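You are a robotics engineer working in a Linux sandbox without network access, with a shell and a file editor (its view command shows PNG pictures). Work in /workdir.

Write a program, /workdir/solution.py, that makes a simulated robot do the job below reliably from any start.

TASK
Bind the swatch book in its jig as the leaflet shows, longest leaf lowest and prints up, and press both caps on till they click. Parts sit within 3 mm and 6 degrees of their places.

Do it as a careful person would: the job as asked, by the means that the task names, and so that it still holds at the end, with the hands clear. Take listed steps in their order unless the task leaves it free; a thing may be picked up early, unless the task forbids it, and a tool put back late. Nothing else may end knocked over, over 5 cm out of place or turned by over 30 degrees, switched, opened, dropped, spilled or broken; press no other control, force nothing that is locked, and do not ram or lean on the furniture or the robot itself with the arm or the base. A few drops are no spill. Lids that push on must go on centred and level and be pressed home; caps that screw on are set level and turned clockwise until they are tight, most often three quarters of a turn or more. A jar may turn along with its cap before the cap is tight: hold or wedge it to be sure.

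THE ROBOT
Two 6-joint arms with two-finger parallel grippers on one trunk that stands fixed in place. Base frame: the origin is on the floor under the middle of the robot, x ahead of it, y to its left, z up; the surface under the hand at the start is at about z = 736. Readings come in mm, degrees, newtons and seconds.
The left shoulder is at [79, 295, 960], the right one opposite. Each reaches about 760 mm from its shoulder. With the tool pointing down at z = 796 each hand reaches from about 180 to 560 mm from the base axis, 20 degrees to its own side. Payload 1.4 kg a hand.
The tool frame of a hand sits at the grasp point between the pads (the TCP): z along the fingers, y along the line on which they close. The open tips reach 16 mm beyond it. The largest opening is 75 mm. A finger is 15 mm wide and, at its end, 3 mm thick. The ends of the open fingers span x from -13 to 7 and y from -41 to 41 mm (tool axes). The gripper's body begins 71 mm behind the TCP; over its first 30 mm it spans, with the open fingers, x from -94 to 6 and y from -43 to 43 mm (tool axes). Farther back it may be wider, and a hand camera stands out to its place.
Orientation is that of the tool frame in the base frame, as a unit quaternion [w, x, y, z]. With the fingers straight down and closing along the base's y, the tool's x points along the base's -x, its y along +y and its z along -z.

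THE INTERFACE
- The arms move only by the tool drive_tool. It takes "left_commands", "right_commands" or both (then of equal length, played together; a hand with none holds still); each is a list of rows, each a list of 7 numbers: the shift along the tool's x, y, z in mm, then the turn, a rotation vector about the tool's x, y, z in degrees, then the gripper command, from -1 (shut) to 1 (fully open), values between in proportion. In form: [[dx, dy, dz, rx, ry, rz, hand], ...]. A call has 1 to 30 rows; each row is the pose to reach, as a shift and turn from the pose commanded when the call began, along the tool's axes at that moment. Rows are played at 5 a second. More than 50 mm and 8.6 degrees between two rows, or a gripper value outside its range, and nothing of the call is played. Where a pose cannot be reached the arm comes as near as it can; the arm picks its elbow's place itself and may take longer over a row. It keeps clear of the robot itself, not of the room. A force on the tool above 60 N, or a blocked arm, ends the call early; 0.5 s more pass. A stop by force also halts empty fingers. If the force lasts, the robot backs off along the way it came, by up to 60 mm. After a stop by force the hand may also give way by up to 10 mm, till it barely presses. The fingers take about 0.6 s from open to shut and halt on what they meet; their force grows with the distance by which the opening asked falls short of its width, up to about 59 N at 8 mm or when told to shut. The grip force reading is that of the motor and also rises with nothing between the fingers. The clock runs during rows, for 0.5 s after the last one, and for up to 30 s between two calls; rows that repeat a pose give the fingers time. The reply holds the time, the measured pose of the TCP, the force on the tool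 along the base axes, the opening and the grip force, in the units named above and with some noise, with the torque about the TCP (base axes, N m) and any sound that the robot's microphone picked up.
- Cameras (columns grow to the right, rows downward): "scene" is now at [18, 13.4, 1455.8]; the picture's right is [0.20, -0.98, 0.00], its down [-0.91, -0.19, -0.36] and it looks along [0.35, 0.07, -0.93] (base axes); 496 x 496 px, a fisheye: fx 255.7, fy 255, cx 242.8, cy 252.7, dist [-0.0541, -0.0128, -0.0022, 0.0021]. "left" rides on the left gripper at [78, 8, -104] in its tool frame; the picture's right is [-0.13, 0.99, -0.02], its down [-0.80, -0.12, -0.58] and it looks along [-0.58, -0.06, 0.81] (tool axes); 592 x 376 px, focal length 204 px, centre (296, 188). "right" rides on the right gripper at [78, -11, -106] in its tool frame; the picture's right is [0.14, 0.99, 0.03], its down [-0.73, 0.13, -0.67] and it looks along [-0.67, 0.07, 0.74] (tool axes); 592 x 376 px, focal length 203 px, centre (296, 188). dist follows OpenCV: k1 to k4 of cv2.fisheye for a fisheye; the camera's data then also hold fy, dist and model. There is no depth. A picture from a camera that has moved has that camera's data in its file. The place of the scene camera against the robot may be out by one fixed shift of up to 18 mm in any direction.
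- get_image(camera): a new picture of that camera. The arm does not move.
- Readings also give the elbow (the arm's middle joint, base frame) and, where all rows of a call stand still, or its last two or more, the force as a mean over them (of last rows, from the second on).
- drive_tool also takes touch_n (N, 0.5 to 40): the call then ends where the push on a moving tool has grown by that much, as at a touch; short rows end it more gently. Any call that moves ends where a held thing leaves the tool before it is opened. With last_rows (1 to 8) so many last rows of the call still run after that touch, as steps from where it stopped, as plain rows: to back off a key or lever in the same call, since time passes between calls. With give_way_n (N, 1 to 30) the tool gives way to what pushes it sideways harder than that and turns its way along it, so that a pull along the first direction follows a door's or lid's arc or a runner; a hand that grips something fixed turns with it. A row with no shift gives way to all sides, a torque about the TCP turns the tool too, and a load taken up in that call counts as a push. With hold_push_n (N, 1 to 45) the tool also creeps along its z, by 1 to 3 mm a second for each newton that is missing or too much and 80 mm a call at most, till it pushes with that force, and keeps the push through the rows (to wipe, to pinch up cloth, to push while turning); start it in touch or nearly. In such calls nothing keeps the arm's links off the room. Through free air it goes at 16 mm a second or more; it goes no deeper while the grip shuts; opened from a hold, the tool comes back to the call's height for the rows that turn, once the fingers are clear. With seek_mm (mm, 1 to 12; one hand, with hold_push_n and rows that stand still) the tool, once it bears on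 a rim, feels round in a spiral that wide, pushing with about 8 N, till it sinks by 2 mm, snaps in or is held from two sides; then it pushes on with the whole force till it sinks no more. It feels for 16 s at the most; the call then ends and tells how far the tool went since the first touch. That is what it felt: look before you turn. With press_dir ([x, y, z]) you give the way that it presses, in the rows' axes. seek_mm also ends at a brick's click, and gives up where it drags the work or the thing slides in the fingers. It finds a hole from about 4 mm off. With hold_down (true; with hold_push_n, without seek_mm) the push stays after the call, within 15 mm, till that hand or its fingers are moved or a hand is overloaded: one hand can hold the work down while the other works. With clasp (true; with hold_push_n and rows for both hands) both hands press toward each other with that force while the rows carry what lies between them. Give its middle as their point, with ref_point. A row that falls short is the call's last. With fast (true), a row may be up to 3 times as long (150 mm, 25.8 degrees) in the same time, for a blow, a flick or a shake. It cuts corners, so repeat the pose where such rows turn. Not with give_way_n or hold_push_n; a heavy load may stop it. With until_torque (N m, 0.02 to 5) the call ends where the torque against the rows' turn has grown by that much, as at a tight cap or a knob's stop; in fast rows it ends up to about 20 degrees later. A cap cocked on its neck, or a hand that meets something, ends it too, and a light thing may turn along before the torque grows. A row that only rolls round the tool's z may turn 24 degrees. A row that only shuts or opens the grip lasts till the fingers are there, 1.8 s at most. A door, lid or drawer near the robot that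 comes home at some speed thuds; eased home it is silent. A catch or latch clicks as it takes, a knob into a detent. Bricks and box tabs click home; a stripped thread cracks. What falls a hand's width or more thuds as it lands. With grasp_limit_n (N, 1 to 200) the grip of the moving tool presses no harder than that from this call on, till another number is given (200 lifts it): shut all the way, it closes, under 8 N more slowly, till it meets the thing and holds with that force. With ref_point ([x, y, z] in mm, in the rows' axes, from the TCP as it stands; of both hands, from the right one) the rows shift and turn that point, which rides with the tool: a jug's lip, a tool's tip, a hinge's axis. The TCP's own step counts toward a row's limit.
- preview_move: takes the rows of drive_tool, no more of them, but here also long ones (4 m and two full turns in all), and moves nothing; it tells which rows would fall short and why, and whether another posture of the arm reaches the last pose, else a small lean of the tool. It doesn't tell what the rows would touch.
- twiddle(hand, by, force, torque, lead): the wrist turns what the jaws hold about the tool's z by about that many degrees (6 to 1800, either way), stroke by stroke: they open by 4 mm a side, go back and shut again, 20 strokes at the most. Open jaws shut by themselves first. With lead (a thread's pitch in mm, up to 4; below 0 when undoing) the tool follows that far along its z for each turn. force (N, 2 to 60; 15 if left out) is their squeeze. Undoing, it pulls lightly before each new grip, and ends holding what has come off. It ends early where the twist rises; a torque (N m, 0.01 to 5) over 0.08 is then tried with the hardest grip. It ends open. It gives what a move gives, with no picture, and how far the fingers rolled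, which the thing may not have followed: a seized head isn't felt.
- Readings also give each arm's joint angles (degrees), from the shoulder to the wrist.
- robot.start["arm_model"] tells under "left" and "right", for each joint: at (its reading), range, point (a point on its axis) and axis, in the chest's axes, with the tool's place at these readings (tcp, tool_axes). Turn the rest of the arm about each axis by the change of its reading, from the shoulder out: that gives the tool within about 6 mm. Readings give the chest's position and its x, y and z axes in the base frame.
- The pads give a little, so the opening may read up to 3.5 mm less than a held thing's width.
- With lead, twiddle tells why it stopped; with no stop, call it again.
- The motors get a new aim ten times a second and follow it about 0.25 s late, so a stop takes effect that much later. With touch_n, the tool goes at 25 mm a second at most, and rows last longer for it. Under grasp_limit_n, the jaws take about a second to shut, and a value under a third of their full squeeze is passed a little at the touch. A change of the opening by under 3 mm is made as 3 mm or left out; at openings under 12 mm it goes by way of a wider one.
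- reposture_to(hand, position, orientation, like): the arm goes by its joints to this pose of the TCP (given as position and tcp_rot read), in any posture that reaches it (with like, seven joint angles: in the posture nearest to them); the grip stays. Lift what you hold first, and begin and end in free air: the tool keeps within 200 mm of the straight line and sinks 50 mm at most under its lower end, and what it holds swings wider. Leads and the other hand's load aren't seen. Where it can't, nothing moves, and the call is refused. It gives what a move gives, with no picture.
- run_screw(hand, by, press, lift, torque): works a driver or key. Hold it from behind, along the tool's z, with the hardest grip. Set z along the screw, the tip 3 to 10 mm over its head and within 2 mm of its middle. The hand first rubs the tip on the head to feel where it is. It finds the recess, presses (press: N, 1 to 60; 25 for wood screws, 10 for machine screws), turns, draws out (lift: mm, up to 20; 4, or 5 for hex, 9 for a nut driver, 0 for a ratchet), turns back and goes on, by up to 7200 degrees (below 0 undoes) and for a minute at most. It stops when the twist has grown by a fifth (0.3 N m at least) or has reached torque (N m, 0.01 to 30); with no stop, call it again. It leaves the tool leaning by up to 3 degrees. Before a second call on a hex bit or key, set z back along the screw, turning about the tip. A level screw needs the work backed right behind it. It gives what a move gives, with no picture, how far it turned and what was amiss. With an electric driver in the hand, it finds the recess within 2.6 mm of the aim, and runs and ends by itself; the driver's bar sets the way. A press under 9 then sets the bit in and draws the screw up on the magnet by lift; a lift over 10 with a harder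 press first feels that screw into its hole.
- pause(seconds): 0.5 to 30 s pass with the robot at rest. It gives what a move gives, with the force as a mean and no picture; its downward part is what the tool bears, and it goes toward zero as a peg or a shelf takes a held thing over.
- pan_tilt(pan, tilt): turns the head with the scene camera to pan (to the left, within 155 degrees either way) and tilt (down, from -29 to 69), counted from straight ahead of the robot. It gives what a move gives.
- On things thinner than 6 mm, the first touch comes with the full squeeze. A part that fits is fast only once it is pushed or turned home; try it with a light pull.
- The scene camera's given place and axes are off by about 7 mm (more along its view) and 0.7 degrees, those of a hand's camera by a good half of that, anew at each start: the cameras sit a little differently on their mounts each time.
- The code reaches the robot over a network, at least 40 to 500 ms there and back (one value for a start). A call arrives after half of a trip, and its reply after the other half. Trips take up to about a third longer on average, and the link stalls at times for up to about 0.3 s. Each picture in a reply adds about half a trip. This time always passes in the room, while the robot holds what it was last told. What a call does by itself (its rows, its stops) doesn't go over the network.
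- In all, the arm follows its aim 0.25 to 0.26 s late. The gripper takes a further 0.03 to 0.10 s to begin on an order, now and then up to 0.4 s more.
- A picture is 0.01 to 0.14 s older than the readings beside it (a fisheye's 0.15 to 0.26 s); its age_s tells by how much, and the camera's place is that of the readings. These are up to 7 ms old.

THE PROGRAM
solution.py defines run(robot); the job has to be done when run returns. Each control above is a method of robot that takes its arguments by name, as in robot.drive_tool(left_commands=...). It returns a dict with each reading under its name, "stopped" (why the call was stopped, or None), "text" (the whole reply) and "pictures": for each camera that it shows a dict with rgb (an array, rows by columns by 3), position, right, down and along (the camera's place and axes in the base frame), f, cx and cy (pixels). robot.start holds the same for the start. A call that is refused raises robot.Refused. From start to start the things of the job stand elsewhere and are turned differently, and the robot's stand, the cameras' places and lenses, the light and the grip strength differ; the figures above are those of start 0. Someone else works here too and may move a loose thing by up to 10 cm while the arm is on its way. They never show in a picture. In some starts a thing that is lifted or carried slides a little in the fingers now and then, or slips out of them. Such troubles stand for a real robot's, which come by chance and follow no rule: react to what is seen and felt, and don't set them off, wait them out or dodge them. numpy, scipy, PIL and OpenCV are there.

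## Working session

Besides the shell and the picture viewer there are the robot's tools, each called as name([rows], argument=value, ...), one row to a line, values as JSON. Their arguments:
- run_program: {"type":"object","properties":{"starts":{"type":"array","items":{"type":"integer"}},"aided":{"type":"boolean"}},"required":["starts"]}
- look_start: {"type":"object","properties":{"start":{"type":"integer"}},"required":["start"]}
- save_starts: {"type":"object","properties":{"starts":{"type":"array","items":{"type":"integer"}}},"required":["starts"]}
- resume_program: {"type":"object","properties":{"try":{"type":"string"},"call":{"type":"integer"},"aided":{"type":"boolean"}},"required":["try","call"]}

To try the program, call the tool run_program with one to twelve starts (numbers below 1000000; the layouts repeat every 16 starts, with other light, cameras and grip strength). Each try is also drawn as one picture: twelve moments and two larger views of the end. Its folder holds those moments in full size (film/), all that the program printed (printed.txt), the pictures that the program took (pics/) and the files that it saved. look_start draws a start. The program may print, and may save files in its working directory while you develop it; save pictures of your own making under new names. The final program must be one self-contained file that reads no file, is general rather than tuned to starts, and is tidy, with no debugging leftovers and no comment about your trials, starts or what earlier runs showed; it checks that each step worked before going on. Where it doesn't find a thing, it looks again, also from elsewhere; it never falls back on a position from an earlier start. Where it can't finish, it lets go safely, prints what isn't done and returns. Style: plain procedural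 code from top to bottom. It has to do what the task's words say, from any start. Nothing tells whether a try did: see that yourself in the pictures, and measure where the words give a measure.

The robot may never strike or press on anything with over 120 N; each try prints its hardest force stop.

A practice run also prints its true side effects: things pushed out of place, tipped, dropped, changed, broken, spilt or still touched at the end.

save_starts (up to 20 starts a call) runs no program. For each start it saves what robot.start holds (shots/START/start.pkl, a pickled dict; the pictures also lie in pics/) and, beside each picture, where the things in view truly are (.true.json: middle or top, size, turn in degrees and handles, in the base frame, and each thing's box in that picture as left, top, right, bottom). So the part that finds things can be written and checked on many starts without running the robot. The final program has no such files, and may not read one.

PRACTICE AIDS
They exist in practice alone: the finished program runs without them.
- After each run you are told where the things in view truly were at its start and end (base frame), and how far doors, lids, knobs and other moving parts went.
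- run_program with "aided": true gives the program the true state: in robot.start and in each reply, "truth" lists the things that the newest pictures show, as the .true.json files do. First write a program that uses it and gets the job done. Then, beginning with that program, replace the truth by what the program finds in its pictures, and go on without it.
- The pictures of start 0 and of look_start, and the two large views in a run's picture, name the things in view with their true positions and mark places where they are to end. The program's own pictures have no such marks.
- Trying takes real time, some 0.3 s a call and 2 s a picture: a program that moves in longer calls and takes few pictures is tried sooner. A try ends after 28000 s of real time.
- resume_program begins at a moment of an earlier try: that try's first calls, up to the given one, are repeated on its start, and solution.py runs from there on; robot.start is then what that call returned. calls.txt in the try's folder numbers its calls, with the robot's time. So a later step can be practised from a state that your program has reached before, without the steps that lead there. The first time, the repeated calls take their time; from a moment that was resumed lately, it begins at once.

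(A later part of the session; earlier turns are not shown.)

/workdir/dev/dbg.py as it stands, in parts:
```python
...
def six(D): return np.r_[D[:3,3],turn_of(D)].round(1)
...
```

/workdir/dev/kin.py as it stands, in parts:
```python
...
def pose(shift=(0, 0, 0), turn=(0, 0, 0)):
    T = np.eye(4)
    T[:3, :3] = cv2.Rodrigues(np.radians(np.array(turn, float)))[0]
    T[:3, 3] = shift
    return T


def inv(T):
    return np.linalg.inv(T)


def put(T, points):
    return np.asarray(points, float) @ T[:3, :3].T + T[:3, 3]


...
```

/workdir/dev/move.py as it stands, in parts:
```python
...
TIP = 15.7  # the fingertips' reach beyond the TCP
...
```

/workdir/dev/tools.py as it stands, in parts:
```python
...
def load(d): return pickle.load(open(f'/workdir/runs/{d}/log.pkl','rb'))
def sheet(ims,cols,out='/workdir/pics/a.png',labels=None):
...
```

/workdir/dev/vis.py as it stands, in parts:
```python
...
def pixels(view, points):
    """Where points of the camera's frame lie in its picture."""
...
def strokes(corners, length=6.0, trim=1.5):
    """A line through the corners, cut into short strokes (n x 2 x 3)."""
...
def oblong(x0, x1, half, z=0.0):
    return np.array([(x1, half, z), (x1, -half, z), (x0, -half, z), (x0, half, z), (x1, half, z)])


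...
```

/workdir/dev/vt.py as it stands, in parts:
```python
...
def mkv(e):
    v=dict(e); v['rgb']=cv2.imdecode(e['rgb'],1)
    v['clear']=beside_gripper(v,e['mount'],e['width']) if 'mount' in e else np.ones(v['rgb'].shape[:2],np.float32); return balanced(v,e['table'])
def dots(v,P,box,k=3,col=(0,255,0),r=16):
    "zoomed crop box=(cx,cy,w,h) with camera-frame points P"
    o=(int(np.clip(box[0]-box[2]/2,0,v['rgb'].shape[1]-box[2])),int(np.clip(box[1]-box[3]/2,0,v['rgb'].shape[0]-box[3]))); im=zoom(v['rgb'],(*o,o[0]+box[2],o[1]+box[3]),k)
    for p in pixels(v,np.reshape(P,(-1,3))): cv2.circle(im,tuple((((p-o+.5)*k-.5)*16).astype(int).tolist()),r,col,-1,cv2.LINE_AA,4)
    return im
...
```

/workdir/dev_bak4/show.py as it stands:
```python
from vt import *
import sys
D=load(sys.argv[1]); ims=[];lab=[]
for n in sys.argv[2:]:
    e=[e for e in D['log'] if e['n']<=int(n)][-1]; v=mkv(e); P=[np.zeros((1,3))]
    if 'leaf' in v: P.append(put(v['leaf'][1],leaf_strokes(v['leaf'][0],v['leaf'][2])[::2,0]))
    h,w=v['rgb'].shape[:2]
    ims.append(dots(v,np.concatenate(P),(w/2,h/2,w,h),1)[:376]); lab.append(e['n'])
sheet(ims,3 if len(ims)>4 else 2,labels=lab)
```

```bash
cd /workdir; cat dev/setup.py
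```

```text
# ---------------------------------------------------------------- getting to know the place


def find_jig(job):
    for pan, tilt in (0, 60), (20, 55), (-20, 55), (0, 68):
        job["robot"].pan_tilt(pan=pan, tilt=tilt)
        view = survey(job)
        T = match(view, JIG_BOXES, job["table"] + 8, (200, 750), (-400, 400), range(0, 180, 3), 3)[0][1]
        view["jig"], quality = fit_jig(view, inv(view["pose"]) @ T, (10, 10, 5, 0.3, 0.3, 4), (4, 2))
        if quality > 0.5:
            job["jig"] = levelled(view["pose"] @ view["jig"])
            return view
    raise Setback("the jig was not found")


def look_at_jig(job, arm, turn, height):
    """A list of the one view that shows the jig from this side, or else an empty one."""
    x, y, z = middle = job["jig"][:3, 3]
    try:
        view = look_down(job, arm, middle, 180 + bearing(arm, middle) + turn, height, -10, 8)
    except Setback as setback:
        say('SETBACK', setback)  #D
        print(f"looking at the jig: {setback}")
        return []
    T = match(view, JIG_BOXES, z, (x - 50, x + 50), (y - 50, y + 50), heading_of(job["jig"]) + np.arange(-12, 13, 3))
    view["jig"], quality = fit_jig(view, inv(view["pose"]) @ T[0][1], (20, 20, 20, 5, 5, 5), (18, 12, 8, 4, 2))
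    say('jig view', arm['hand'], quality)  #D
    return [view] if quality > 0.55 else []


def calibrate(job, scene):
    """The jig is level and of known size: views of it tell by how much each arm's joints and cameras read wrong."""
    middle, sightings = job["jig"][:3, 3], []
    for arm in job["arms"][::-1]:
        views = []
        for turn, height in (100, 70), (35, 130), (-35, 70), (-100, 130), (0, 100), (70, 100), (-70, 100):
            if len(views) < 4:
                views += look_at_jig(job, arm, turn, height)
        if len(views) < 3:
            raise Setback("the jig was not seen from close by")
        arm["mount"], quality = fit_mount(views, arm["given_mount"])
        say('mount', quality, (arm['mount'] - arm['given_mount'])[:3, 3])  #D
        sightings += [(arm, view) for view in views]

    def misfit(x):
        job["jig"] = pose(middle + x[12:15], (0, 0, heading_of(scene["pose"] @ scene["jig"]) + x[15]))
        job["arms"][0]["error"], job["arms"][1]["error"] = x[:6], x[6:12]
        gaps = [inv(job["jig"]) @ forward(arm, view["joints"] + arm["error"]) @ arm["mount"] @ view["jig"]
                for arm, view in sightings]
        spread = 2 * [0.5, 1.6, 2.4, 2.7, 1.4, 2] + [8, 8, 10, 0.5]
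        return np.concatenate([np.r_[D[:3, 3] / 2, turn_of(D) / 0.6] for D in gaps] + [x / spread])

    x = least_squares(misfit, np.zeros(16), loss="soft_l1").x
    say('calib', x, misfit(x).std())  #D
    misfit(x)
    job["table"] = job["jig"][2, 3] - BOARD_THICK
    job["head_error"] = job["jig"] @ inv(levelled(scene["pose"] @ scene["jig"]))
    scene["pose"] = job["head_error"] @ scene["pose"]
    job["leaflet"] = leaflet_outline(scene, job["table"], heading_of(job["jig"]))


def nearest_arm(job, point):
    return min(job["arms"], key=lambda arm: norm(arm["base"] - point))


def set_size(job, size):
    job["size"] = size
    job["book"][2, 3] = FENCE if size > RECESS else 0


def shift_book(job, x, y):
    """Note that the posts stand here in the jig's frame. Pushed aside, they swing the back cover about its far end."""
    _, home_y, heading = job["home"]
    job["book"] = pose((x, y, job["book"][2, 3]), (0, 0, heading + np.degrees((y - home_y) / (2 * POST_X))))


def tips(job):
    """The point midway between the posts' tips, in the jig's frame."""
    return raised(job["book"], job["size"] * POST_TOP)


def see_tips(job, view, reach=8, anchored=False):
    """Note where the bare posts now stand, since the back cover can shift in the jig.

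    Along the jig that takes a view of its end, unless one from close by has just anchored it."""
    free = job["leaves"] and job["size"] * (POST_TOP - COVER_THICK - THICK * job["leaves"])
    seen, quality = fit_tips(view, job["size"], view["jig"] @ tips(job), reach, free, job["bare"])
    x, y, _ = (inv(view["jig"]) @ seen)[:3, 3]
    view["tips"] = seen, job["size"], free, list(job["bare"])  #D
    say(' tips', (inv(view["jig"]) @ seen)[:2, 3], quality, shows_end(view, view["jig"]).all())  #D
    if quality > 0.35:
        shift_book(job, x if anchored or shows_end(view, view["jig"]).all() else job["book"][0, 3], y)
    return quality > 0.35


def see_jig(job, arm, view):
    """Find the jig in a view, and note where it lies by this arm's readings in this posture."""
    rise = 3 if arm["jig"] is job["jig"] else 1
    for spread, reaches in ((3, 3, rise, 0.5, 0.5, 0.7), (8, 4)), ((8, 8, 2.5 * rise, 1, 1, 2), (16, 10, 6, 3)):
        view["jig"], quality = fit_jig(view, inv(view["pose"]) @ levelled(arm["jig"]), spread, reaches)
        view["book"] = job.get("book", UP).copy(), job.get("size")  #D
        view["jq"] = quality  #D
        if quality > 0.7:
            break
    if quality < 0.5:
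        say('jig quality', quality)  #D
        raise Setback("the jig is not where it was expected")
    arm["jig"] = view["pose"] @ view["jig"]
    return view


def visit_jig(job, arm, T):
    go(job, arm, T)
    arm["jig"] = job["jig"]
    return see_jig(job, arm, look(job, arm))


def inspect(job, point, height, back):
    """A view of a point of the jig's frame, with the jig found in it."""
    point = put(job["jig"], point)
    arm = nearest_arm(job, point)
    arm["jig"] = job["jig"]
    return see_jig(job, arm, look_down(job, arm, point, heading_of(job["jig"]), height, back))


def views_of_posts(job):
    """Views of the posts from above, from one place after another."""
    return (inspect(job, tips(job)[:3, 3], height, back) for height, back in ((35, 30), (25, 40), (50, 20)))


def find_posts(job):
    """Measure the back cover and the tips of its posts against the jig, at whichever end of it they stand."""
    for height in 70, 70, 90, 90, 55, 55:
        try:
            cover, size = fit_cover(inspect(job, (POST_X, 0, POST_TOP), height, 45))
            job["book"] = cover @ pose((size * POST_X, 0, 0))
            job["home"] = [*job["book"][:2, 3], heading_of(cover)]
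            set_size(job, size)
            say('cover', six(job["book"]), size, LOG[-1]['jq'])  #D
            if any(see_tips(job, view) for view in views_of_posts(job)):
                job["home"][0] = job["book"][0, 3]
                return
        except Setback as setback:
            say('SETBACK', setback)  #D
            print(f"looking for the posts: {setback}")
        job["jig"] = job["jig"] @ pose(turn=(0, 0, 180))
    raise Setback("the posts were not found")
```

```bash
cd /workdir; cat dev/things.py
```

```text
# ---------------------------------------------------------------- what the things look like

# The leaves in binding order: length, colour of the print. A leaf's frame lies on its upper face midway between the
# holes, x toward the head. These are the measures at size 1; the size of the set is measured against the jig.
LEAVES = {"floral leaf": (215, "purple"), "striped leaf": (180, "teal"), "spotted leaf": (145, "red"),
          "zigzag leaf": (110, "yellow"), "title cover": (75, None)}
HEAD, HALF, THICK, HOLE_Y, HOLE_R = 13.0, 27.0, 3.9, 14.0, 3.5
PAIR = np.array([(0, HOLE_Y, 0), (0, -HOLE_Y, 0)])


def leaf_boxes(name, size):
    length, colour = LEAVES[name]
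    tail = HEAD - length
    holes = [("ink", -3, 3, y - 3, y + 3, 0.12) for y in (-HOLE_Y, HOLE_Y)]
    if colour:
        boxes = [(colour, tail, -HEAD, -HALF, HALF, 1.2), (colour, tail, HEAD, HALF + 1, HALF + 10, -0.4),
                 (colour, tail, HEAD, -HALF - 10, -HALF - 1, -0.4), (colour, tail - 10, tail, -HALF, HALF, -0.2),
                 (colour, -HEAD, HEAD, -HALF, HALF, -0.2), ("pale", -HEAD, HEAD, -HALF, HALF, 0.1)]
    else:
        boxes = [("pale", tail, HEAD, -HALF, HALF, 0.4), ("coloured", tail + 6, HEAD - 4, 4 - HALF, HALF - 4, -1),
                 ("pale", tail, HEAD, HALF + 1, HALF + 9, -0.2), ("pale", tail, HEAD, -HALF - 9, -HALF - 1, -0.2),
                 ("lilac", tail - 1, tail + 4, -HALF, HALF, 0.5), ("lilac", tail - 14, tail - 4, -HALF, HALF, -0.5),
                 ("lilac", tail + 6, -19, -14, -6, 0.6), ("lilac", tail + 6, HEAD, -3, HALF, -1),
                 ("ink", tail + 6, -19, -13, -7, 0.3), ("ink", tail + 6, -19, 2, 7, 0.2),
                 ("ink", tail + 8, -8, 11, 23, -0.4), ("ink", -11, 10, -8, 8, -0.3)]
    return [(kind, *(size * v for v in box), weight) for kind, *box, weight in boxes + holes]


def hole_strokes(size):
    return size * np.concatenate([strokes(ring(0, y, 0, HOLE_R)[::-1], trim=0) for y in (HOLE_Y, -HOLE_Y)])


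def leaf_strokes(name, size):
    """The edges on a leaf's upper face; the rims of the holes come last."""
    length, colour = LEAVES[name]
    line = -HEAD if colour else HEAD - length + 2.7
    lines = [oblong(HEAD - length, HEAD, HALF), [(line, HALF, 0), (line, -HALF, 0)]]
    return np.concatenate([size * strokes(corners, 10) for corners in lines] + [hole_strokes(size)])


def fit_pose(view, T, edges, spread, image, reaches, start=None, **options):
    """Refine a thing's pose in the camera's frame. T is what is expected, give or take spread (mm and degrees)."""
    step = np.eye(4) if start is None else inv(T) @ start
    x, found = fit(view, lambda x: put(T @ pose(x[:3], x[3:]), edges), np.array(spread, float), image, reaches,
                   np.r_[step[:3, 3], turn_of(step)], **options)
    return T @ pose(x[:3], x[3:]), found


def share(found, least=10):
    return np.nansum(found) / max(least, np.isfinite(found).sum())


def onto_spots(view, T, image, centres, radii, reach, step=1.0):
    """T (camera's frame) slid in its plane to where round spots are darker than all about them, and by how much."""
    shifts = np.array([(x, y, 0) for x, y in itertools.product(*[np.arange(-r, r + step / 2, step) for r in reach])])
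    depths = []
    for centre in centres:
        points = np.vstack([ring(*centre, radii[0], 5)] + [ring(*centre, radius) for radius in radii[1:]])
        uv = pixels(view, put(T, shifts[:, None] + points))
        values = np.where(sample(view["clear"], uv, cv2.INTER_NEAREST), sample(image, uv), np.nan)
        depths.append(np.fmax(np.sort(values[:, 6:], 1)[:, 1:4].mean(1) - values[:, :5].mean(1), 0))
    score = np.min(depths, 0) + 0.3 * np.max(depths, 0) - 0.002 * np.linalg.norm(shifts, axis=1)
    return T @ pose(shifts[score.argmax()]), score.max()


def fit_leaf(view, name, size, guess, reach, tilts, sway=1.0):
    """Pose of a leaf in the camera's frame, and how well (0 to 1) its outline, holes and print fit."""
    grey, edges, holes = view["colour"].min(2), leaf_strokes(name, size), hole_strokes(size)
    smooth = cv2.GaussianBlur(grey, (0, 0), 1)
    guess = onto_spots(view, guess, smooth, size * PAIR, (2.2, 6.5, 9), (reach, min(reach, 9)))[0]
    fits = []
    for roll, pitch in itertools.product(tilts, tilts):
        T = guess @ pose(turn=(roll, pitch, 0))
        if reach:
            T = fit_pose(view, T, holes, (3, 3, 6, 0.1, 0.1, 3), grey, (4, 2), contrast=0.08)[0]
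        T, found = fit_pose(view, T, edges, (3, 3, 5, sway, sway, 2), view["colour"], (4, 2.5, 1.5), contrast=0.08)
        fits.append((T, 0.6 * share(found[:-24], 15) + 0.4 * share(found[-24:], 24) - np.hypot(roll, pitch) / 400))
        if fits[-1][1] > 0.92:
            break
    T, quality = max(fits, key=lambda fit: fit[1])
    view["print"] = box_score(view, leaf_boxes(name, size), T)  #D
    return T, min(quality, 0.3 + box_score(view, leaf_boxes(name, size), T))


def leaf_near(view, name, size, guess, held=False):
    """Like fit_leaf, searching no farther from the guess than it has to. In the fingers a leaf hardly tilts."""
    seen, quality = None, -9
    for reach, tilts, enough in (0, (0,), 0.85), (10, (0,), 0.5 if held else 0.7), (16, (0, 7, -7, 15, -15), 0):
        other, better = fit_leaf(view, name, size, guess, reach, tilts, 0.3 if held else 1.0)
        if better > quality + 0.06:
            seen, quality = other, better
        if quality > enough:
            break
    view["leaf"] = name, seen, size  #D
    view["q"] = quality  #D
    return seen, quality


def spot_leaf(view, name, size, near, radius):
    """Pose (base frame) and fit of a leaf whose middle lies within radius of a place, as a hand's camera sees it."""
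    x, y, z = near
    T = match(view, leaf_boxes(name, size), z, (x - radius, x + radius), (y - radius, y + radius),
              range(0, 360, 4), 2.0)[0][1]
    length, colour = LEAVES[name]
    about = pose((-size * (length if colour else length - 2 * HEAD), 0, 0), (0, 0, 180))
    seen, quality = None, -9
    for tilts in (0,), (0, 7, -7, 15, -15, 25, -25):
        if quality < 0.88:
            fits = [fit_leaf(view, name, size, inv(view["pose"]) @ guess, 16, tilts) for guess in (T, T @ about)]
            if max(fit[1] for fit in fits) > quality + 0.06:
                seen, quality = max(fits, key=lambda fit: fit[1])
    return view["pose"] @ seen, quality


# The jig's frame lies in the middle of its board's upper face, x toward the posts.
BOARD_X, BOARD_Y, BOARD_THICK, SCREW = 133.4, 45.5, 6.0, (126.5, 29.85, 0.5)
END = np.array([(BOARD_X, SCREW[1], 0), (BOARD_X, -SCREW[1], 0)])
JIG_BOXES = [("dark", -105, 105, -27, 27, 1), ("dark", -138, 138, -46, 46, -0.7), ("wood", -138, 138, 33, 46, 0.5),
             ("wood", -138, 138, -46, -33, 0.5), ("wood", 122, 138, -46, 46, 0.25), ("wood", -138, -122, -46, 46, 0.25)]


def fit_jig(view, guess, spread, reaches):
    """Pose of the jig in the camera's frame, from its board's outline and screws, and how well it fits."""
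    edges, wood = rim(guess, strokes(oblong(-BOARD_X, BOARD_X, BOARD_Y), 8, 3), BOARD_THICK), view["wood"]
    T = fit_pose(view, guess, edges, spread, wood, reaches)[0]
    screws = [screw for screw in oblong(-SCREW[0], *SCREW)[:4] if put(T, screw)[2] < 260]
    if screws:
        T = onto_spots(view, T, wood, screws, (2, 5.6), (reaches[0], 1))[0]
    edges = np.concatenate([edges] + [strokes(ring(*screw, 4), trim=0) for screw in screws])
    T, found = fit_pose(view, guess, edges, spread, view["colour"], (3, 2, 1.5), T)
    return T, share(found, 20)


def shows_end(view, jig):
    """Whether a picture holds each of the screws beyond the posts, which fix the jig's place along its length."""
    return pixels(view, put(jig, END))[:, 1] > 4


# The back cover: half its length and width, its thickness; its posts' place from its middle , height and radius.
COVER_X, COVER_Y, COVER_THICK, POST_X, POST_TOP, POST_R = 112.5, 30.0, 5.0, 96.0, 34.0, 2.75
RECESS, FENCE = 1.016, 4.0  # a cover above this size lies on top of the jig's fences


def fit_cover(view):
    """Pose of the back cover in the jig's frame, and its size."""
    edges = strokes(oblong(-COVER_X, COVER_X, COVER_Y), 10, 3)
    x, _ = fit(view, lambda x: put(view["jig"] @ pose((x[0], x[1], 6), (0, 0, x[2])), (1 + x[3]) * edges),
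               np.array([12, 12, 4, 0.05]), soft(view, "dark"), (30, 20, 12, 8, 4, 3, 2))
    return pose((x[0], x[1], 0), (0, 0, x[2])), 1 + x[3]


def find_skew(view, T, image, near, far, half, reach):
    """By how many degrees a bright strip is turned about the origin of T, by its edges from near to far behind that."""
    x, y, side = (v.ravel() for v in np.meshgrid(np.linspace(-far, -near, 16), (0.5, 1, 2, 3), (1, -1)))
    turns = np.arange(-reach, reach, 0.1)
    inside, outside = (pixels(view, np.array([put(T @ pose(turn=turn * UP), np.c_[x, side * out, 0 * x]) for turn in turns]))
                       for out in (half - y, half + y))
    seen = sample(view["clear"], inside, cv2.INTER_NEAREST) * sample(view["clear"], outside, cv2.INTER_NEAREST)
    return turns[((sample(image, inside) - sample(image, outside)) * seen).sum(1).argmax()]


def fit_tips(view, size, guess, reach, height, which):
    """Pose (camera's frame) of the point midway between the posts' tips, and how well they show.

    The posts are brighter than the back cover, and darker than paper that lies this height below their tips. The shiny
    tips themselves may be either."""
    grey = np.log(cv2.GaussianBlur(view["colour"].mean(2), (0, 0), 0.5) + 0.1)
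    gradient = np.dstack(np.gradient(grey)[::-1]) * view["clear"][..., None]
    gradient /= np.hypot(np.linalg.norm(gradient, axis=2, keepdims=True), 0.08)
    shifts = np.array([(x, y, 0) for x, y in itertools.product(np.arange(-reach, reach + 0.1, 0.2), repeat=2)])

    def darker_within(edges):
        ends = pixels(view, put(guess, edges))
        normal = (ends[:, 1] - ends[:, 0])[:, ::-1] * [1, -1]
        found = sample(gradient, pixels(view, put(guess, shifts[:, None] + edges.mean(1))), cv2.INTER_LINEAR)
        return (found * normal).sum((1, 2)) / np.linalg.norm(normal, axis=1).sum()

    score, shape = -0.01 * np.linalg.norm(shifts, axis=1), size * np.array([1.5, POST_R, 3.2 if height else POST_R])
    for centre in size * PAIR[list(which)]:
        shank = darker_within(centre + drum(guess @ pose(centre), shape, (0, -2.5, -height or -10), 1))
        tip = darker_within(strokes(ring(*centre, shape[0]), trim=0))
        score = score + (0.7 * shank + np.maximum(-0.6 * tip, 0.25 * tip) if height else -0.5 * (shank + tip)) / len(which)
    best = shifts[score.argmax()]
    rival = score[np.linalg.norm(shifts - best, axis=1) > 1.6].max()
    return guess @ pose(best), min(score.max(), 4 * (score.max() - rival))


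# A cap's frame lies in the middle of its mouth, z toward its domed top.
CAP_R, CAP_SIDE, CAP_TOP = 8.0, 12.0, 14.0
CAP_BOXES = [("purple", -7, 7, -7, 7, 1.3), ("purple", -24, 24, -24, 24, -2)]


def drum(T, radii, heights, length=4):
    """The silhouette of a round thing that stands at T in the camera's frame."""
    points = np.concatenate([ring(0, 0, z, radius, 16)[1:] for radius, z in zip(radii, heights)])
    seen = put(T, points)
    hull = cv2.convexHull((seen[:, :2] / seen[:, 2:]).astype(np.float32), returnPoints=False)[:, 0]
    return strokes(points[[*hull, hull[0]]], length, 0)


def fit_cap(view, size, guess, spread, reaches):
    purple = soft(view, "purple")
    shape = [size * CAP_R] * 2, (0, size * CAP_SIDE)
    T = fit_pose(view, guess, drum(guess, *shape), spread, purple, reaches)[0]
    T, found = fit_pose(view, guess, drum(T, *shape), spread, view["colour"], (2, 1.5), T)
    return T, share(found) * sample(purple, pixels(view, put(T, [[UP, size * CAP_SIDE * UP]]))).max()


def spot_cap(view, size, near, radius):
    """Pose (base frame) and fit of a cap within radius of a place on the table, or on something that lies there."""
    (x, y, z), fits = near, []
    for height in 0, 12, 24, 36:
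        T = match(view, CAP_BOXES, z + height + 8, (x - radius, x + radius), (y - radius, y + radius), [0], 1.5)[0][1]
        seen, quality = fit_cap(view, size, inv(view["pose"]) @ T @ pose((0, 0, -8)), (9, 9, 5, 0.5, 0.5, 0.01), (6, 3))
        fits.append((view["pose"] @ seen, quality - 0.1 * (height > 0)))
    return max(fits, key=lambda fit: fit[1])


def leaflet_outline(view, table, heading):
    """The part of the table's plane that the leaflet hides, found by its two small pictures of the bound book."""
    x, y = np.meshgrid(np.arange(350, 950, 3.0), np.arange(-500, 500, 3.0))
    uv, _ = plane_pixels(view, x, y, table)
    near = [cv2.dilate(cv2.blur(sample(likeness(view, kind), uv), (3, 3)), np.ones((13, 13))) for kind in ("red", "teal")]
    near = np.min(near, 0)
    points = np.dstack([x, y])[near > max(0.1, near.max() / 3)]
    if not len(points):
        return None
    spread, axes = np.linalg.eigh(np.cov(points.T, bias=True))
    if spread[1] > 30**2:
        heading = np.degrees(np.arctan2(*axes[::-1, 1])) % 180
    corners = strokes([(-160, 50, 0), (345, 50, 0), (450, -500, 0), (-240, -500, 0), (-160, 50, 0)], 50, 0)[:, 0]
    return put(pose((*(points.min(0) + points.max(0)) / 2, table), (0, 0, heading)), corners)
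```

```bash
cd /workdir; cat dev/show.py; ls runs/045_start1615/pics | head -60; sed -n 50,72p runs/045_start1615/calls.txt | cut -c1-200
```

```text
from vt import *
import sys
D=load(sys.argv[1]); ims=[];lab=[]
for n in sys.argv[2:]:
    z=n.endswith('z'); n=n.rstrip('z')
    e=[e for e in D['log'] if e['n']<=int(n)][-1]; v=mkv(e); P=[np.zeros((1,3))]; c=None
    if 'leaf' in v: P.append(put(v['leaf'][1],leaf_strokes(v['leaf'][0],v['leaf'][2])[::2,0])); c=v['leaf'][1][:3,3]
    if 'cap' in v: T,s=v['cap']; P.append(put(T,drum(T,[8*s]*2,(0,12*s))[:,0])); c=T[:3,3]
    if 'tips' in v: P.append(put(v['tips'][0],v['tips'][1]*PAIR)); c=v['tips'][0][:3,3]
    if 'jig' in v: P.append(put(v['jig'],np.r_[strokes(oblong(-BOARD_X,BOARD_X,BOARD_Y),10)[:,0],oblong(-SCREW[0],*SCREW)]))
    h,w=v['rgb'].shape[:2]
    ims.append(dots(v,np.concatenate(P),(*pixels(v,c),140,110),3) if z else dots(v,np.concatenate(P),(w/2,h/2,420,376),1)); lab.append(e['n'])
sheet(ims,min(len(ims),3 if len(ims)!=4 else 2),labels=lab)
000_left.json
000_left.png
000_right.json
000_right.png
000_scene.json
000_scene.png
010_scene.json
010_scene.png
015_right.json
015_right.png
018_right.json
018_right.png
023_right.json
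023_right.png
026_right.json
026_right.png
036_left.json
036_left.png
042_left.json
042_left.png
048_left.json
048_left.png
051_left.json
051_left.png
061_right.json
061_right.png
063_right.json
063_right.png
067_right.json
067_right.png
070_right.json
070_right.png
076_right.json
076_right.png
079_right.json
079_right.png
082_right.json
082_right.png
085_right.json
085_right.png
094_right.json
094_right.png
096_right.json
096_right.png
098_right.json
098_right.png
101_right.json
101_right.png
106_right.json
106_right.png
108_right.json
108_right.png
110_right.json
110_right.png
113_right.json
113_right.png
118_right.json
118_right.png
120_right.json
120_right.png
50 161.9 s drive_tool
51 163.3 s drive_tool
52 164.8 s drive_tool
53 166.3 s drive_tool
54 166.5 s get_image
55 169.5 s drive_tool
56 169.6 s get_image
57 171.2 s drive_tool
58 172.7 s drive_tool
59 172.9 s get_image
60 174.4 s drive_tool
61 175.9 s drive_tool
62 176.1 s get_image
63 177.7 s drive_tool
64 179.2 s drive_tool
65 185.4 s drive_tool
66 186.7 s drive_tool
67 189.4 s drive_tool
68 193.1 s drive_tool
69 193.3 s get_image
70 195.7 s drive_tool
71 195.8 s get_image
72 198.1 s drive_tool
```

```bash
cd /workdir; cat dev/move.py
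```

```text
# ---------------------------------------------------------------- moving and looking

TIP = 15.7  # the fingertips' reach beyond the TCP
TIP_CORNERS = np.array([(-10, 0, TIP), (7, 0, TIP)])
EMPTY = 8.0  # shut fingers that are closer than this hold nothing
# Per joint: how far friction keeps it behind its command (going down, going up), the run-up from which it comes to
# rest repeatably, its range, and its stiffness in N mm a radian.
TRAIL = np.array([[-0.4, -1.8, -0.7, -0.75, -0.8, -0.75], [0.4, 1.35, 0.8, 0.6, 0.85, 0.75]])
RUN_UP = np.array([0.7, 0.9, 0.7, -1.7, 1.7, 1.0])
RANGE = np.array([[-140, -85, 10, -89, -89, -119.5], [140, 110, 165, 89, 89, 119.5]])
STIFFNESS = np.array([80, 76, 76, 11, 10, 10]) * 1000.0
SWING = 330.0  # this close to its base, a hand swings clear of what stands at the back of the table
NEAR = 280.0  # nearer than this, a rising or turning hand may meet the robot's body


class Setback(Exception):
    """A step did not work."""


def listen(arm, reply):
    """A cap snaps as it goes home, and pops if it comes loose again."""
    arm["heard"] += re.findall(r"\b(click|snap|pop)\b", reply["text"])


def read(arm, reply):
    hand, side = arm["hand"], SIDE[arm["hand"]]
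    swing, lift, _, elbow, pitch, lean, roll = reply[hand + "_joint angles"]
    q = np.array([-side * swing, lift, elbow, pitch, side * (90 - lean), -side * roll])
    q += np.linalg.pinv(slopes(arm, q)[:3]) @ (reply[hand + "_position"] - forward(arm, q)[:3, 3])
    arm.update(joints=q, posture=reply[hand + "_joint angles"], width=reply[hand + "_grip_width"],
               force=reply[hand + "_wrist_force"])
    listen(arm, reply)


def new_arm(robot, hand, heard):
    arm = arm_links(robot.start["arm_model"][hand], robot.start["chest position"])
    arm.update(robot=robot, hand=hand, error=np.zeros(6), kick=np.full((2, 6), 1.25), opening=OPEN, held=None,
               parked=False, adrift=False, hitches=[], heard=heard)
    read(arm, robot.start)
    mount = inv(tool(arm)) @ camera_pose(robot.start["pictures"][hand])
    arm.update(aim=arm["joints"], given_mount=mount, mount=mount, lens=robot.start["pictures"][hand])
    return arm


def tool(arm):
    return forward(arm, arm["joints"] + arm["error"])


def reaches(arm, T, margin=2):
    return joints_for(arm, T, arm["error"])[1] > margin


def strain(arm, T):
    """The cost of working at a pose: with its elbow nearly straight the arm is hard to steer."""
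    return max(0, 62 - joints_for(arm, T, arm["error"])[0][2]) ** 2 / 60


def raised(T, height):
    return pose((0, 0, height)) @ T


def tool_at(place, heading, pitch=0, roll=0):
    """The tool with its fingertips at a place and its camera toward heading; pitch brings the camera overhead."""
    return pose(place, (0, 0, heading)) @ pose(turn=(180 + roll, 0, 0)) @ pose(turn=(0, pitch, 0)) @ pose((0, 0, -TIP))


def heel(T):
    """How far a fingertip's lower corner lies below its middle."""
    return put(T, (0, 0, TIP))[2] - put(T, TIP_CORNERS)[:, 2].min()


def bearing(arm, point):
    return np.degrees(np.arctan2(*(point - arm["base"])[1::-1]))


def leaned(arm, T, pivot, lean):
    """T tipped about a pivot toward the arm, which lets the arm reach farther."""
    return pose(pivot, put(pose(turn=(0, 0, bearing(arm, pivot))), (0, -lean, 0))) @ pose(-pivot) @ T


def commands(arm, rows):
    steps = [inv(forward(arm, arm["aim"])) @ forward(arm, q) for q in rows]
    grip = 2 * arm["opening"] / OPEN - 1
    return {arm["hand"] + "_commands": [np.r_[step[:3, 3], turn_of(step), grip].tolist() for step in steps]}


def unhindered(arm, T):
    """Whether the arm keeps clear of the robot's own body at a pose and above it, with a little to spare."""
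    def clear(height):
        row = joints_for(arm, pose((*(14 * inward / norm(inward)), height)) @ T, arm["error"])[0]
        text = arm["robot"].preview_move(**commands(arm, [row]))["text"]
        return "no clear posture" not in text or "other arm" in text

    if any(norm((T - other)[:2, 3]) < 25 and norm(turn_of(inv(T) @ other)) < 12 for other in arm["hitches"]):
        return False
    x, y = abs(arm["base"][:2])
    inward = [x, np.clip(T[1, 3], -y, y)] - T[:2, 3]
    return T[0, 3] > 340 or all(clear(height) for height in (-8, 48, 20))


def regain_aim(arm):
    """Rows count from the commanded pose. After a call that ended early, command a known one."""
    T = forward(arm, arm["aim"])
    quaternion = np.roll(Rotation.from_matrix(T[:3, :3]).as_quat(), 1)
    try:
        read(arm, arm["robot"].reposture_to(hand=arm["hand"], position=T[:3, 3].tolist(),
                                            orientation=quaternion.tolist(), like=list(arm["posture"])))
        arm["adrift"] = False
    except arm["robot"].Refused as refusal:
        print(f"{arm['hand']} arm: {refusal}")


def play(arm, aims, hold=0, **options):
    """Command the joints through these angles, in as many rows as that takes."""
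    rows = [arm["aim"]]
    for aim in np.clip(aims, *RANGE):
        step = inv(forward(arm, rows[-1])) @ forward(arm, aim)
        count = max(norm(step[:3, 3]) / 42, norm(turn_of(step)) / 7.5, abs(aim - rows[-1]).max() / 7.5)
        rows += list(np.linspace(rows[-1], aim, int(count) + 2)[1:])
    rows = rows[1:] + rows[-1:] * hold
    while rows:
        reply = arm["robot"].drive_tool(**commands(arm, rows[:30]), **options)
        read(arm, reply)
        arm.update(aim=rows[:30][-1], parked=False)
        if reply["stopped"] or "out of reach" in reply["text"]:
            arm.update(aim=arm["joints"], adrift=True, hitches=arm["hitches"] + [tool(arm)] * ("body" in reply["text"]))
            raise Setback(reply["stopped"] or "the arm fell short")
        if arm["held"] is not None and arm["width"] < EMPTY:
            raise Setback("it slipped out of the fingers")
        rows = rows[30:]


def follow(arm, poses, hold=0):
    """Bring the tool through these poses, each joint commanded ahead by as much as it trails."""
    last, lead, aims = arm["joints"], arm["aim"] - arm["joints"], []
    for T in poses:
        q = joints_for(arm, T, arm["error"])[0]
        last, lead = q, np.clip(lead + 12 * (q - last), *TRAIL)
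        aims.append(q + lead)
    play(arm, aims, hold)


def between(A, B, part):
    T = A @ pose(turn=part * turn_of(inv(A) @ B))
    T[:3, 3] += part * (B - A)[:3, 3]
    return T


def eased(count):
    return (1 - np.cos(np.linspace(0, np.pi, int(count) + 5)[1:])) / 2


def line(A, B):
    return [between(A, B, part) for part in eased(max(norm((B - A)[:3, 3]) / 15, norm(turn_of(inv(A) @ B)) / 4))]


def move(arm, T):
    follow(arm, line(tool(arm), T), 3)


def settle(arm, T):
    """Come down to a pose with every joint taking its run-up."""
    follow(arm, line(tool(arm), forward(arm, joints_for(arm, T)[0] - RUN_UP)), 1)
    move(arm, T)


def swung(arm, T, height):
    """The tool pose T raised by a turn of the shoulder alone."""
    q = joints_for(arm, T)[0]
    q[1] += height / slopes(arm, q)[2, 1]
    return forward(arm, q)


def point_of(arm):
    """What the hand aims with: the thing it holds, or else its fingertips."""
    return pose((0, 0, TIP)) if arm["held"] is None else arm["held"]


def above(arm, T):
    return ((tool(arm) - T) @ point_of(arm))[2, 3]


def tap_wrist(arm, T, rest, slack):
    """Tap the wrist joints, which stick when moved slowly, till the shoulder alone can bring the tool to T.

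    Returns the number of taps."""
    goal = T @ point_of(arm)
    for taps in range(8):
        q, now = arm["joints"], tool(arm) @ point_of(arm)
        J = slopes(arm, q + arm["error"], point_of(arm))[[0, 1, 2, 5]]
        need = np.linalg.solve(J[:, [1, 3, 4, 5]], np.r_[(goal - now)[:3, 3], turn_of(goal @ inv(now))[2]])
        need = np.r_[0, 0, 0, need[1:]]
        if norm(J @ need) < slack + 0.04 * taps:
            break
        need = np.clip(need, -0.6, 0.6) * (abs(need) * np.linalg.norm(J, axis=0) > slack / 2)
        rest, side = np.r_[rest[:3], (q + TRAIL.mean(0))[3:]], ((need > 0).astype(int), range(6))
        play(arm, [rest, rest + np.sign(need) * arm["kick"][side] + 2 * need, rest], 1)
        TAPS.append((SPY[0].n, arm["hand"], q, need, np.sign(need) * arm["kick"][side] + 2 * need, rest, arm["joints"]))  #D
        shortfall = np.sign(need) * np.clip(need + q - arm["joints"], -0.3, 0.3)
        arm["kick"][side] = np.clip(arm["kick"][side] + 0.7 * shortfall, 0.7, 1.9)
    return taps


def take_aim(arm, T, see, slack, rounds=3):
    """Look and tap in turns. see(T) tells by the hand's camera where the tool pose T lies.

    Returns that pose, and whether the aim is steady."""
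    rest = arm["joints"] + TRAIL.mean(0)
    for _ in range(rounds):
        T = see(T)
        off = six(inv(T @ point_of(arm)) @ tool(arm) @ point_of(arm))  #D
        taps = tap_wrist(arm, T, rest, slack)
        say(' hover', off, 'taps', taps, 'elbow', int(arm['joints'][2]))  #D
        if taps <= 1:
            break
    return T, taps <= 4


def line_up(arm, T, see, height, slack):
    """Hover this high over the tool pose T, from where the shoulder alone brings the tool to it. Returns T as seen."""
    for _ in range(3):
        settle(arm, swung(arm, T, height))
        T, steady = take_aim(arm, T, see, slack)
        if steady and abs(above(arm, T) - height) < 5:
            break
    return T


def dip(arm, T, depth):
    """Lower the tool by the shoulder to the height of T, and from there straight down."""
    way = [swung(arm, tool(arm), -above(arm, T) * part) for part in (0.05, 0.1, 0.3, 0.55, 0.8, 1)]
    follow(arm, way + [raised(way[-1], -z) for z in np.linspace(0, depth, int(depth / 2.5) + 2)[1:]], 3)


def way_out(arm, T, height, swings):
    """Poses that lead from T up to a height, and to where the hand is free to turn or to swing round the arm's base."""
    rise, out = max(0, height - T[2, 3]), (T[:3, 3] - arm["base"]) * [1, 1, 0]
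    spare = min(T[0, 3] - NEAR, put(T, -arm["tool"])[0] + 75 - NEAR) - 30 * min(2, len(arm["hitches"]))
    top = pose((np.clip(-spare, 0, 0.6 * rise), 0, rise)) @ T
    if spare < 0:
        return [T, top, pose((-spare * (T[2, 3] < height + 110), 0, rise)) @ T]
    return [T, top, pose(-out * swings * np.clip(1 - SWING / norm(out), 0, spare / out[0])) @ top]


def route(arm, T, height, swings):
    """Poses that lead up to a height, round the arm's base, and down to T. A held thing stays level."""
    def lines(poses):
        return [X for A, B in zip(poses, poses[1:]) if norm(A - B) > 1 for X in line(A, B)]

    before, after = way_out(arm, tool(arm), height, swings), way_out(arm, T, height, swings)[::-1]
    slants = [inv(pose(X[:3, 3] * [1, 1, 0], (0, 0, heading_of(X)))) @ X for X in (before[-1], after[0])]
    first, last = (joints_for(arm, X)[0] for X in (before[-1], after[0]))
    arc = []
    for part in eased(abs(last - first).max() / 4):
        X = forward(arm, first + part * (last - first))
        arc.append(pose(X[:3, 3] * [1, 1, 0], (0, 0, heading_of(X))) @ between(*slants, part))
    return lines(before) + arc + lines(after)


def travel(arm, T, height):
    """Go to a pose, with the arm drawn in on the way if that leads far round its base or beyond its reach."""
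    way = route(arm, T, height, abs(bearing(arm, T[:3, 3]) - bearing(arm, tool(arm)[:3, 3])) > 8)
    follow(arm, way if all(reaches(arm, X, 0) for X in way) else route(arm, T, height, True), 3)
    lag = arm["aim"] - arm["joints"]
    if arm["adrift"] or abs(lag - np.clip(lag, *TRAIL)).max() > 1:
        say('REGAIN', arm['hand'], arm['adrift'], lag)  #D
        regain_aim(arm)


def grip_to(arm, opening, **options):
    arm["opening"] = min(opening, OPEN)
    play(arm, [arm["aim"]], 1 if opening else 4, **options)


def balanced(view, table):
    view["clear"] = np.pad(view["clear"][2:-2, 2:-2], 2)
    view["colour"] = (view["rgb"] / table_colour(view, table)).astype(np.float32)
    view["wood"] = soft(view, "wood")
    return view


def look(job, arm):
    reply = job["robot"].get_image(camera=arm["hand"])
    view = dict(reply["pictures"][arm["hand"]])
    listen(arm, reply)
    arm["joints"] = joints_for(arm, camera_pose(view) @ inv(arm["given_mount"]))[0]
    view.update(joints=arm["joints"], pose=tool(arm) @ arm["mount"],
                clear=beside_gripper(view, arm["mount"], arm["width"]))
    return balanced(view, job["table"])


def park(job, arm):
    """Put an arm aside, commanded to just where it rests, as a stop of the other arm would leave it."""
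    if not arm["parked"]:
        side = SIDE[arm["hand"]]
        travel(arm, tool_at((200, 500 * side, job["table"] + 200), 180 + 55 * side), job["table"] + 120)
        play(arm, [arm["joints"]])
        arm["parked"] = True


def go(job, arm, T):
    """Travel clear of the things on the table, with the other arm out of the way."""
    for other in job["arms"]:
        if other is not arm:
            park(job, other)
    travel(arm, T, job["table"] + 85)


def look_down(job, arm, point, heading, height, back=35, pitch=15):
    """A view of a point past the open fingers, from the pose in reach that is most like the one asked for."""
    choices = itertools.product(range(-12, 61, 3), range(-180, 180, 10))
    for lean, turn in sorted(choices, key=lambda c: 4 * abs(c[0]) + abs(c[1])):
        T = leaned(arm, pose(point, (0, 0, heading + turn)) @ tool_at((-back, 0, height), 0, pitch), point, lean)
        if reaches(arm, T, 3) and unhindered(arm, T):
            arm["opening"] = OPEN
            go(job, arm, T)
            view = look(job, arm)
            view["tinted"] = soft(view, "tinted")
            return view
    raise Setback("out of reach")


def survey(job):
    """The whole table as the head's camera sees it."""
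    for arm in job["arms"]:
        park(job, arm)
    view = dict(job["robot"].get_image(camera="scene")["pictures"]["scene"])
    view.update(pose=job["head_error"] @ camera_pose(view), clear=np.ones(view["rgb"].shape[:2], np.float32))
    if job["leaflet"] is not None:
        hide(view["clear"], pixels(view, put(inv(view["pose"]), job["leaflet"])))
    return balanced(view, job["table"])
```

```bash
cd /workdir/dev; python3 -W ignore show.py 045_start1615 41 54 56 62 69 71; cat vt.py | head -60
```

```text
from kin import *
from tools import *
exec(open('/workdir/dev/vis.py').read())
exec(open('/workdir/dev/things.py').read())
from vis0 import draw,RUNS,scale_of,table_of
MO=pickle.load(open('/workdir/dev/mounts.pkl','rb'))
def mkview(d,e):
    v=dict(e['pic']); h=e['cam']
    if h=='scene': v['pose']=camera_pose(v); v['clear']=np.ones(v['rgb'].shape[:2],np.float32)
    else: v['pose']=e['read'][h]@MO[d,h]; v['clear']=beside_gripper(v,MO[d,h],e['r'][h+'_grip_width'])
    v['clear'][[0,1,-2,-1]]=0; v['clear'][:,[0,1,-2,-1]]=0
    v['colour']=(v['rgb']/table_colour(v,740)).astype(np.float32); return v
exec(open('/workdir/dev/move.py').read())
def mkv(e):
    v=dict(e); v['rgb']=cv2.imdecode(e['rgb'],1)
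    v['clear']=beside_gripper(v,e['mount'],e['width']) if 'mount' in e else np.ones(v['rgb'].shape[:2],np.float32); return balanced(v,e['table'])
def dots(v,P,box,k=3,col=(0,255,0),r=16):
    "zoomed crop box=(cx,cy,w,h) with camera-frame points P"
    o=(int(np.clip(box[0]-box[2]/2,0,v['rgb'].shape[1]-box[2])),int(np.clip(box[1]-box[3]/2,0,v['rgb'].shape[0]-box[3]))); im=zoom(v['rgb'],(*o,o[0]+box[2],o[1]+box[3]),k)
    for p in pixels(v,np.reshape(P,(-1,3))): cv2.circle(im,tuple((((p-o+.5)*k-.5)*16).astype(int).tolist()),r,col,-1,cv2.LINE_AA,4)
    return im
ER=pickle.load(open('/workdir/dev/errors.pkl','rb'))
def mkcal(d,e,D):
    v=mkview(d,e); h=e['cam']; a=D['arms'][h]; v['pose']=pose(-ER[d][:3])@forward(a,joints_for(a,e['read'][h])[0]+ER[d,h])@MO[d,h]; return v
```

View /workdir/pics/a.png

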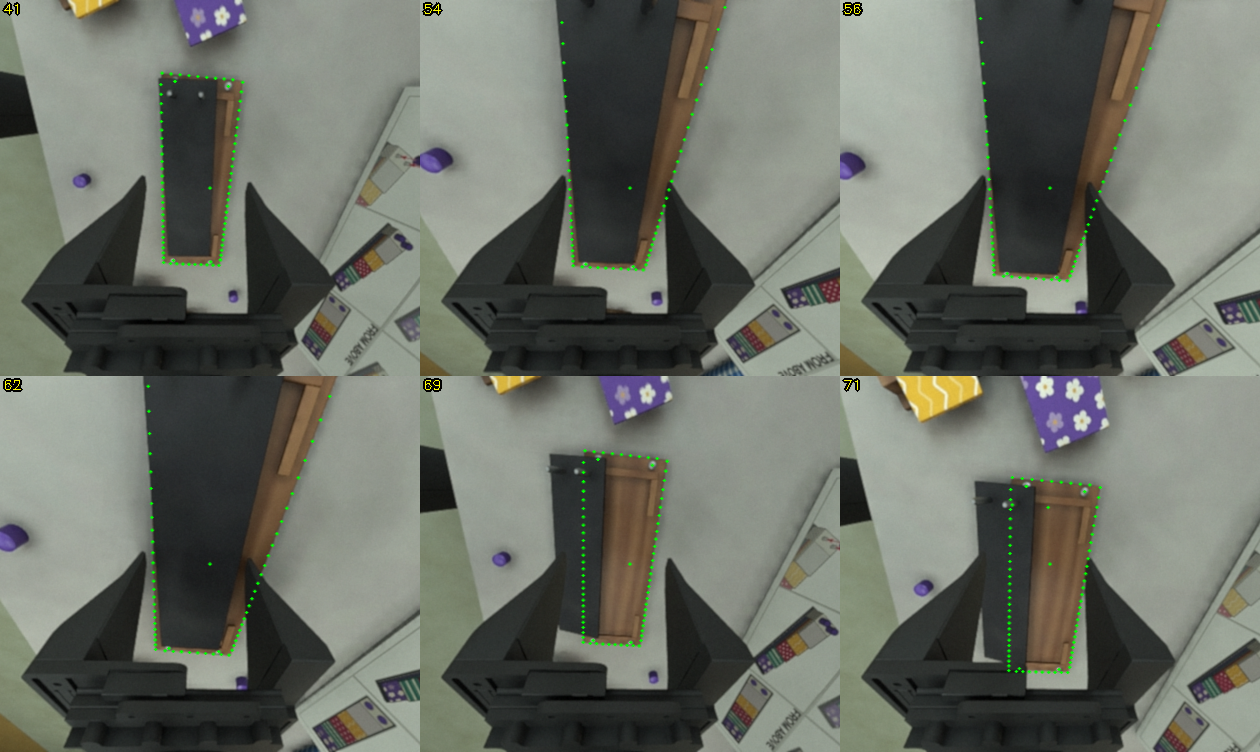

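```bash
cd /workdir/dev; cat > /tmp/z.py <<'E'
from vt import *
ims=[];lab=[]
for run,ns in ('045_start1615',(56,62)),('045_start1631',(63,106)):
  D=load(run)
  for n in ns:
    e=[e for e in D['log'] if e['n']<=int(n)][-1]; v=mkv(e)
    M=inv(e['mount'])
    P=[put(M,np.array([(x,y*37.5,TIP) for x in (-10,7) for y in (1,-1)]))]
    book,size=v['book']
    P.append(put(v['jig']@book@pose((-size*96,0,5*size)),strokes(oblong(-112.5*size,112.5*size,30*size),10)[:,0]))
    c=put(M,(0,0,TIP))
    print(run,n,six(inv(v['jig'])@M@pose((0,0,TIP))) if 'six' in dir() else (inv(v['jig'])@M@pose((0,0,TIP))).round(2), e['width'])
    ims.append(dots(v,np.concatenate(P),(*pixels(v,c),200,120),3)); lab.append(e['n'])
sheet(ims,2,labels=lab)
E
PYTHONPATH=$PYTHONPATH:. python3 -W ignore /tmp/z.py
```

```text
045_start1615 56 [[ 1.    0.04  0.02 11.57]
 [ 0.04 -1.    0.03  7.15]
 [ 0.02 -0.03 -1.    9.09]
 [ 0.    0.    0.    1.  ]] 75.0
045_start1615 62 [[ 1.    0.05  0.02  8.47]
 [ 0.05 -1.    0.01 10.66]
 [ 0.02 -0.01 -1.    8.43]
 [ 0.    0.    0.    1.  ]] 75.0
045_start1631 63 [[ 1.    0.05  0.02 10.93]
 [ 0.05 -1.   -0.   10.37]
 [ 0.02  0.01 -1.    8.75]
 [ 0.    0.    0.    1.  ]] 75.0
045_start1631 106 [[ 1.    0.05  0.02 10.67]
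 [ 0.05 -1.    0.   10.31]
 [ 0.02 -0.   -1.    9.61]
 [ 0.    0.    0.    1.  ]] 74.5
```

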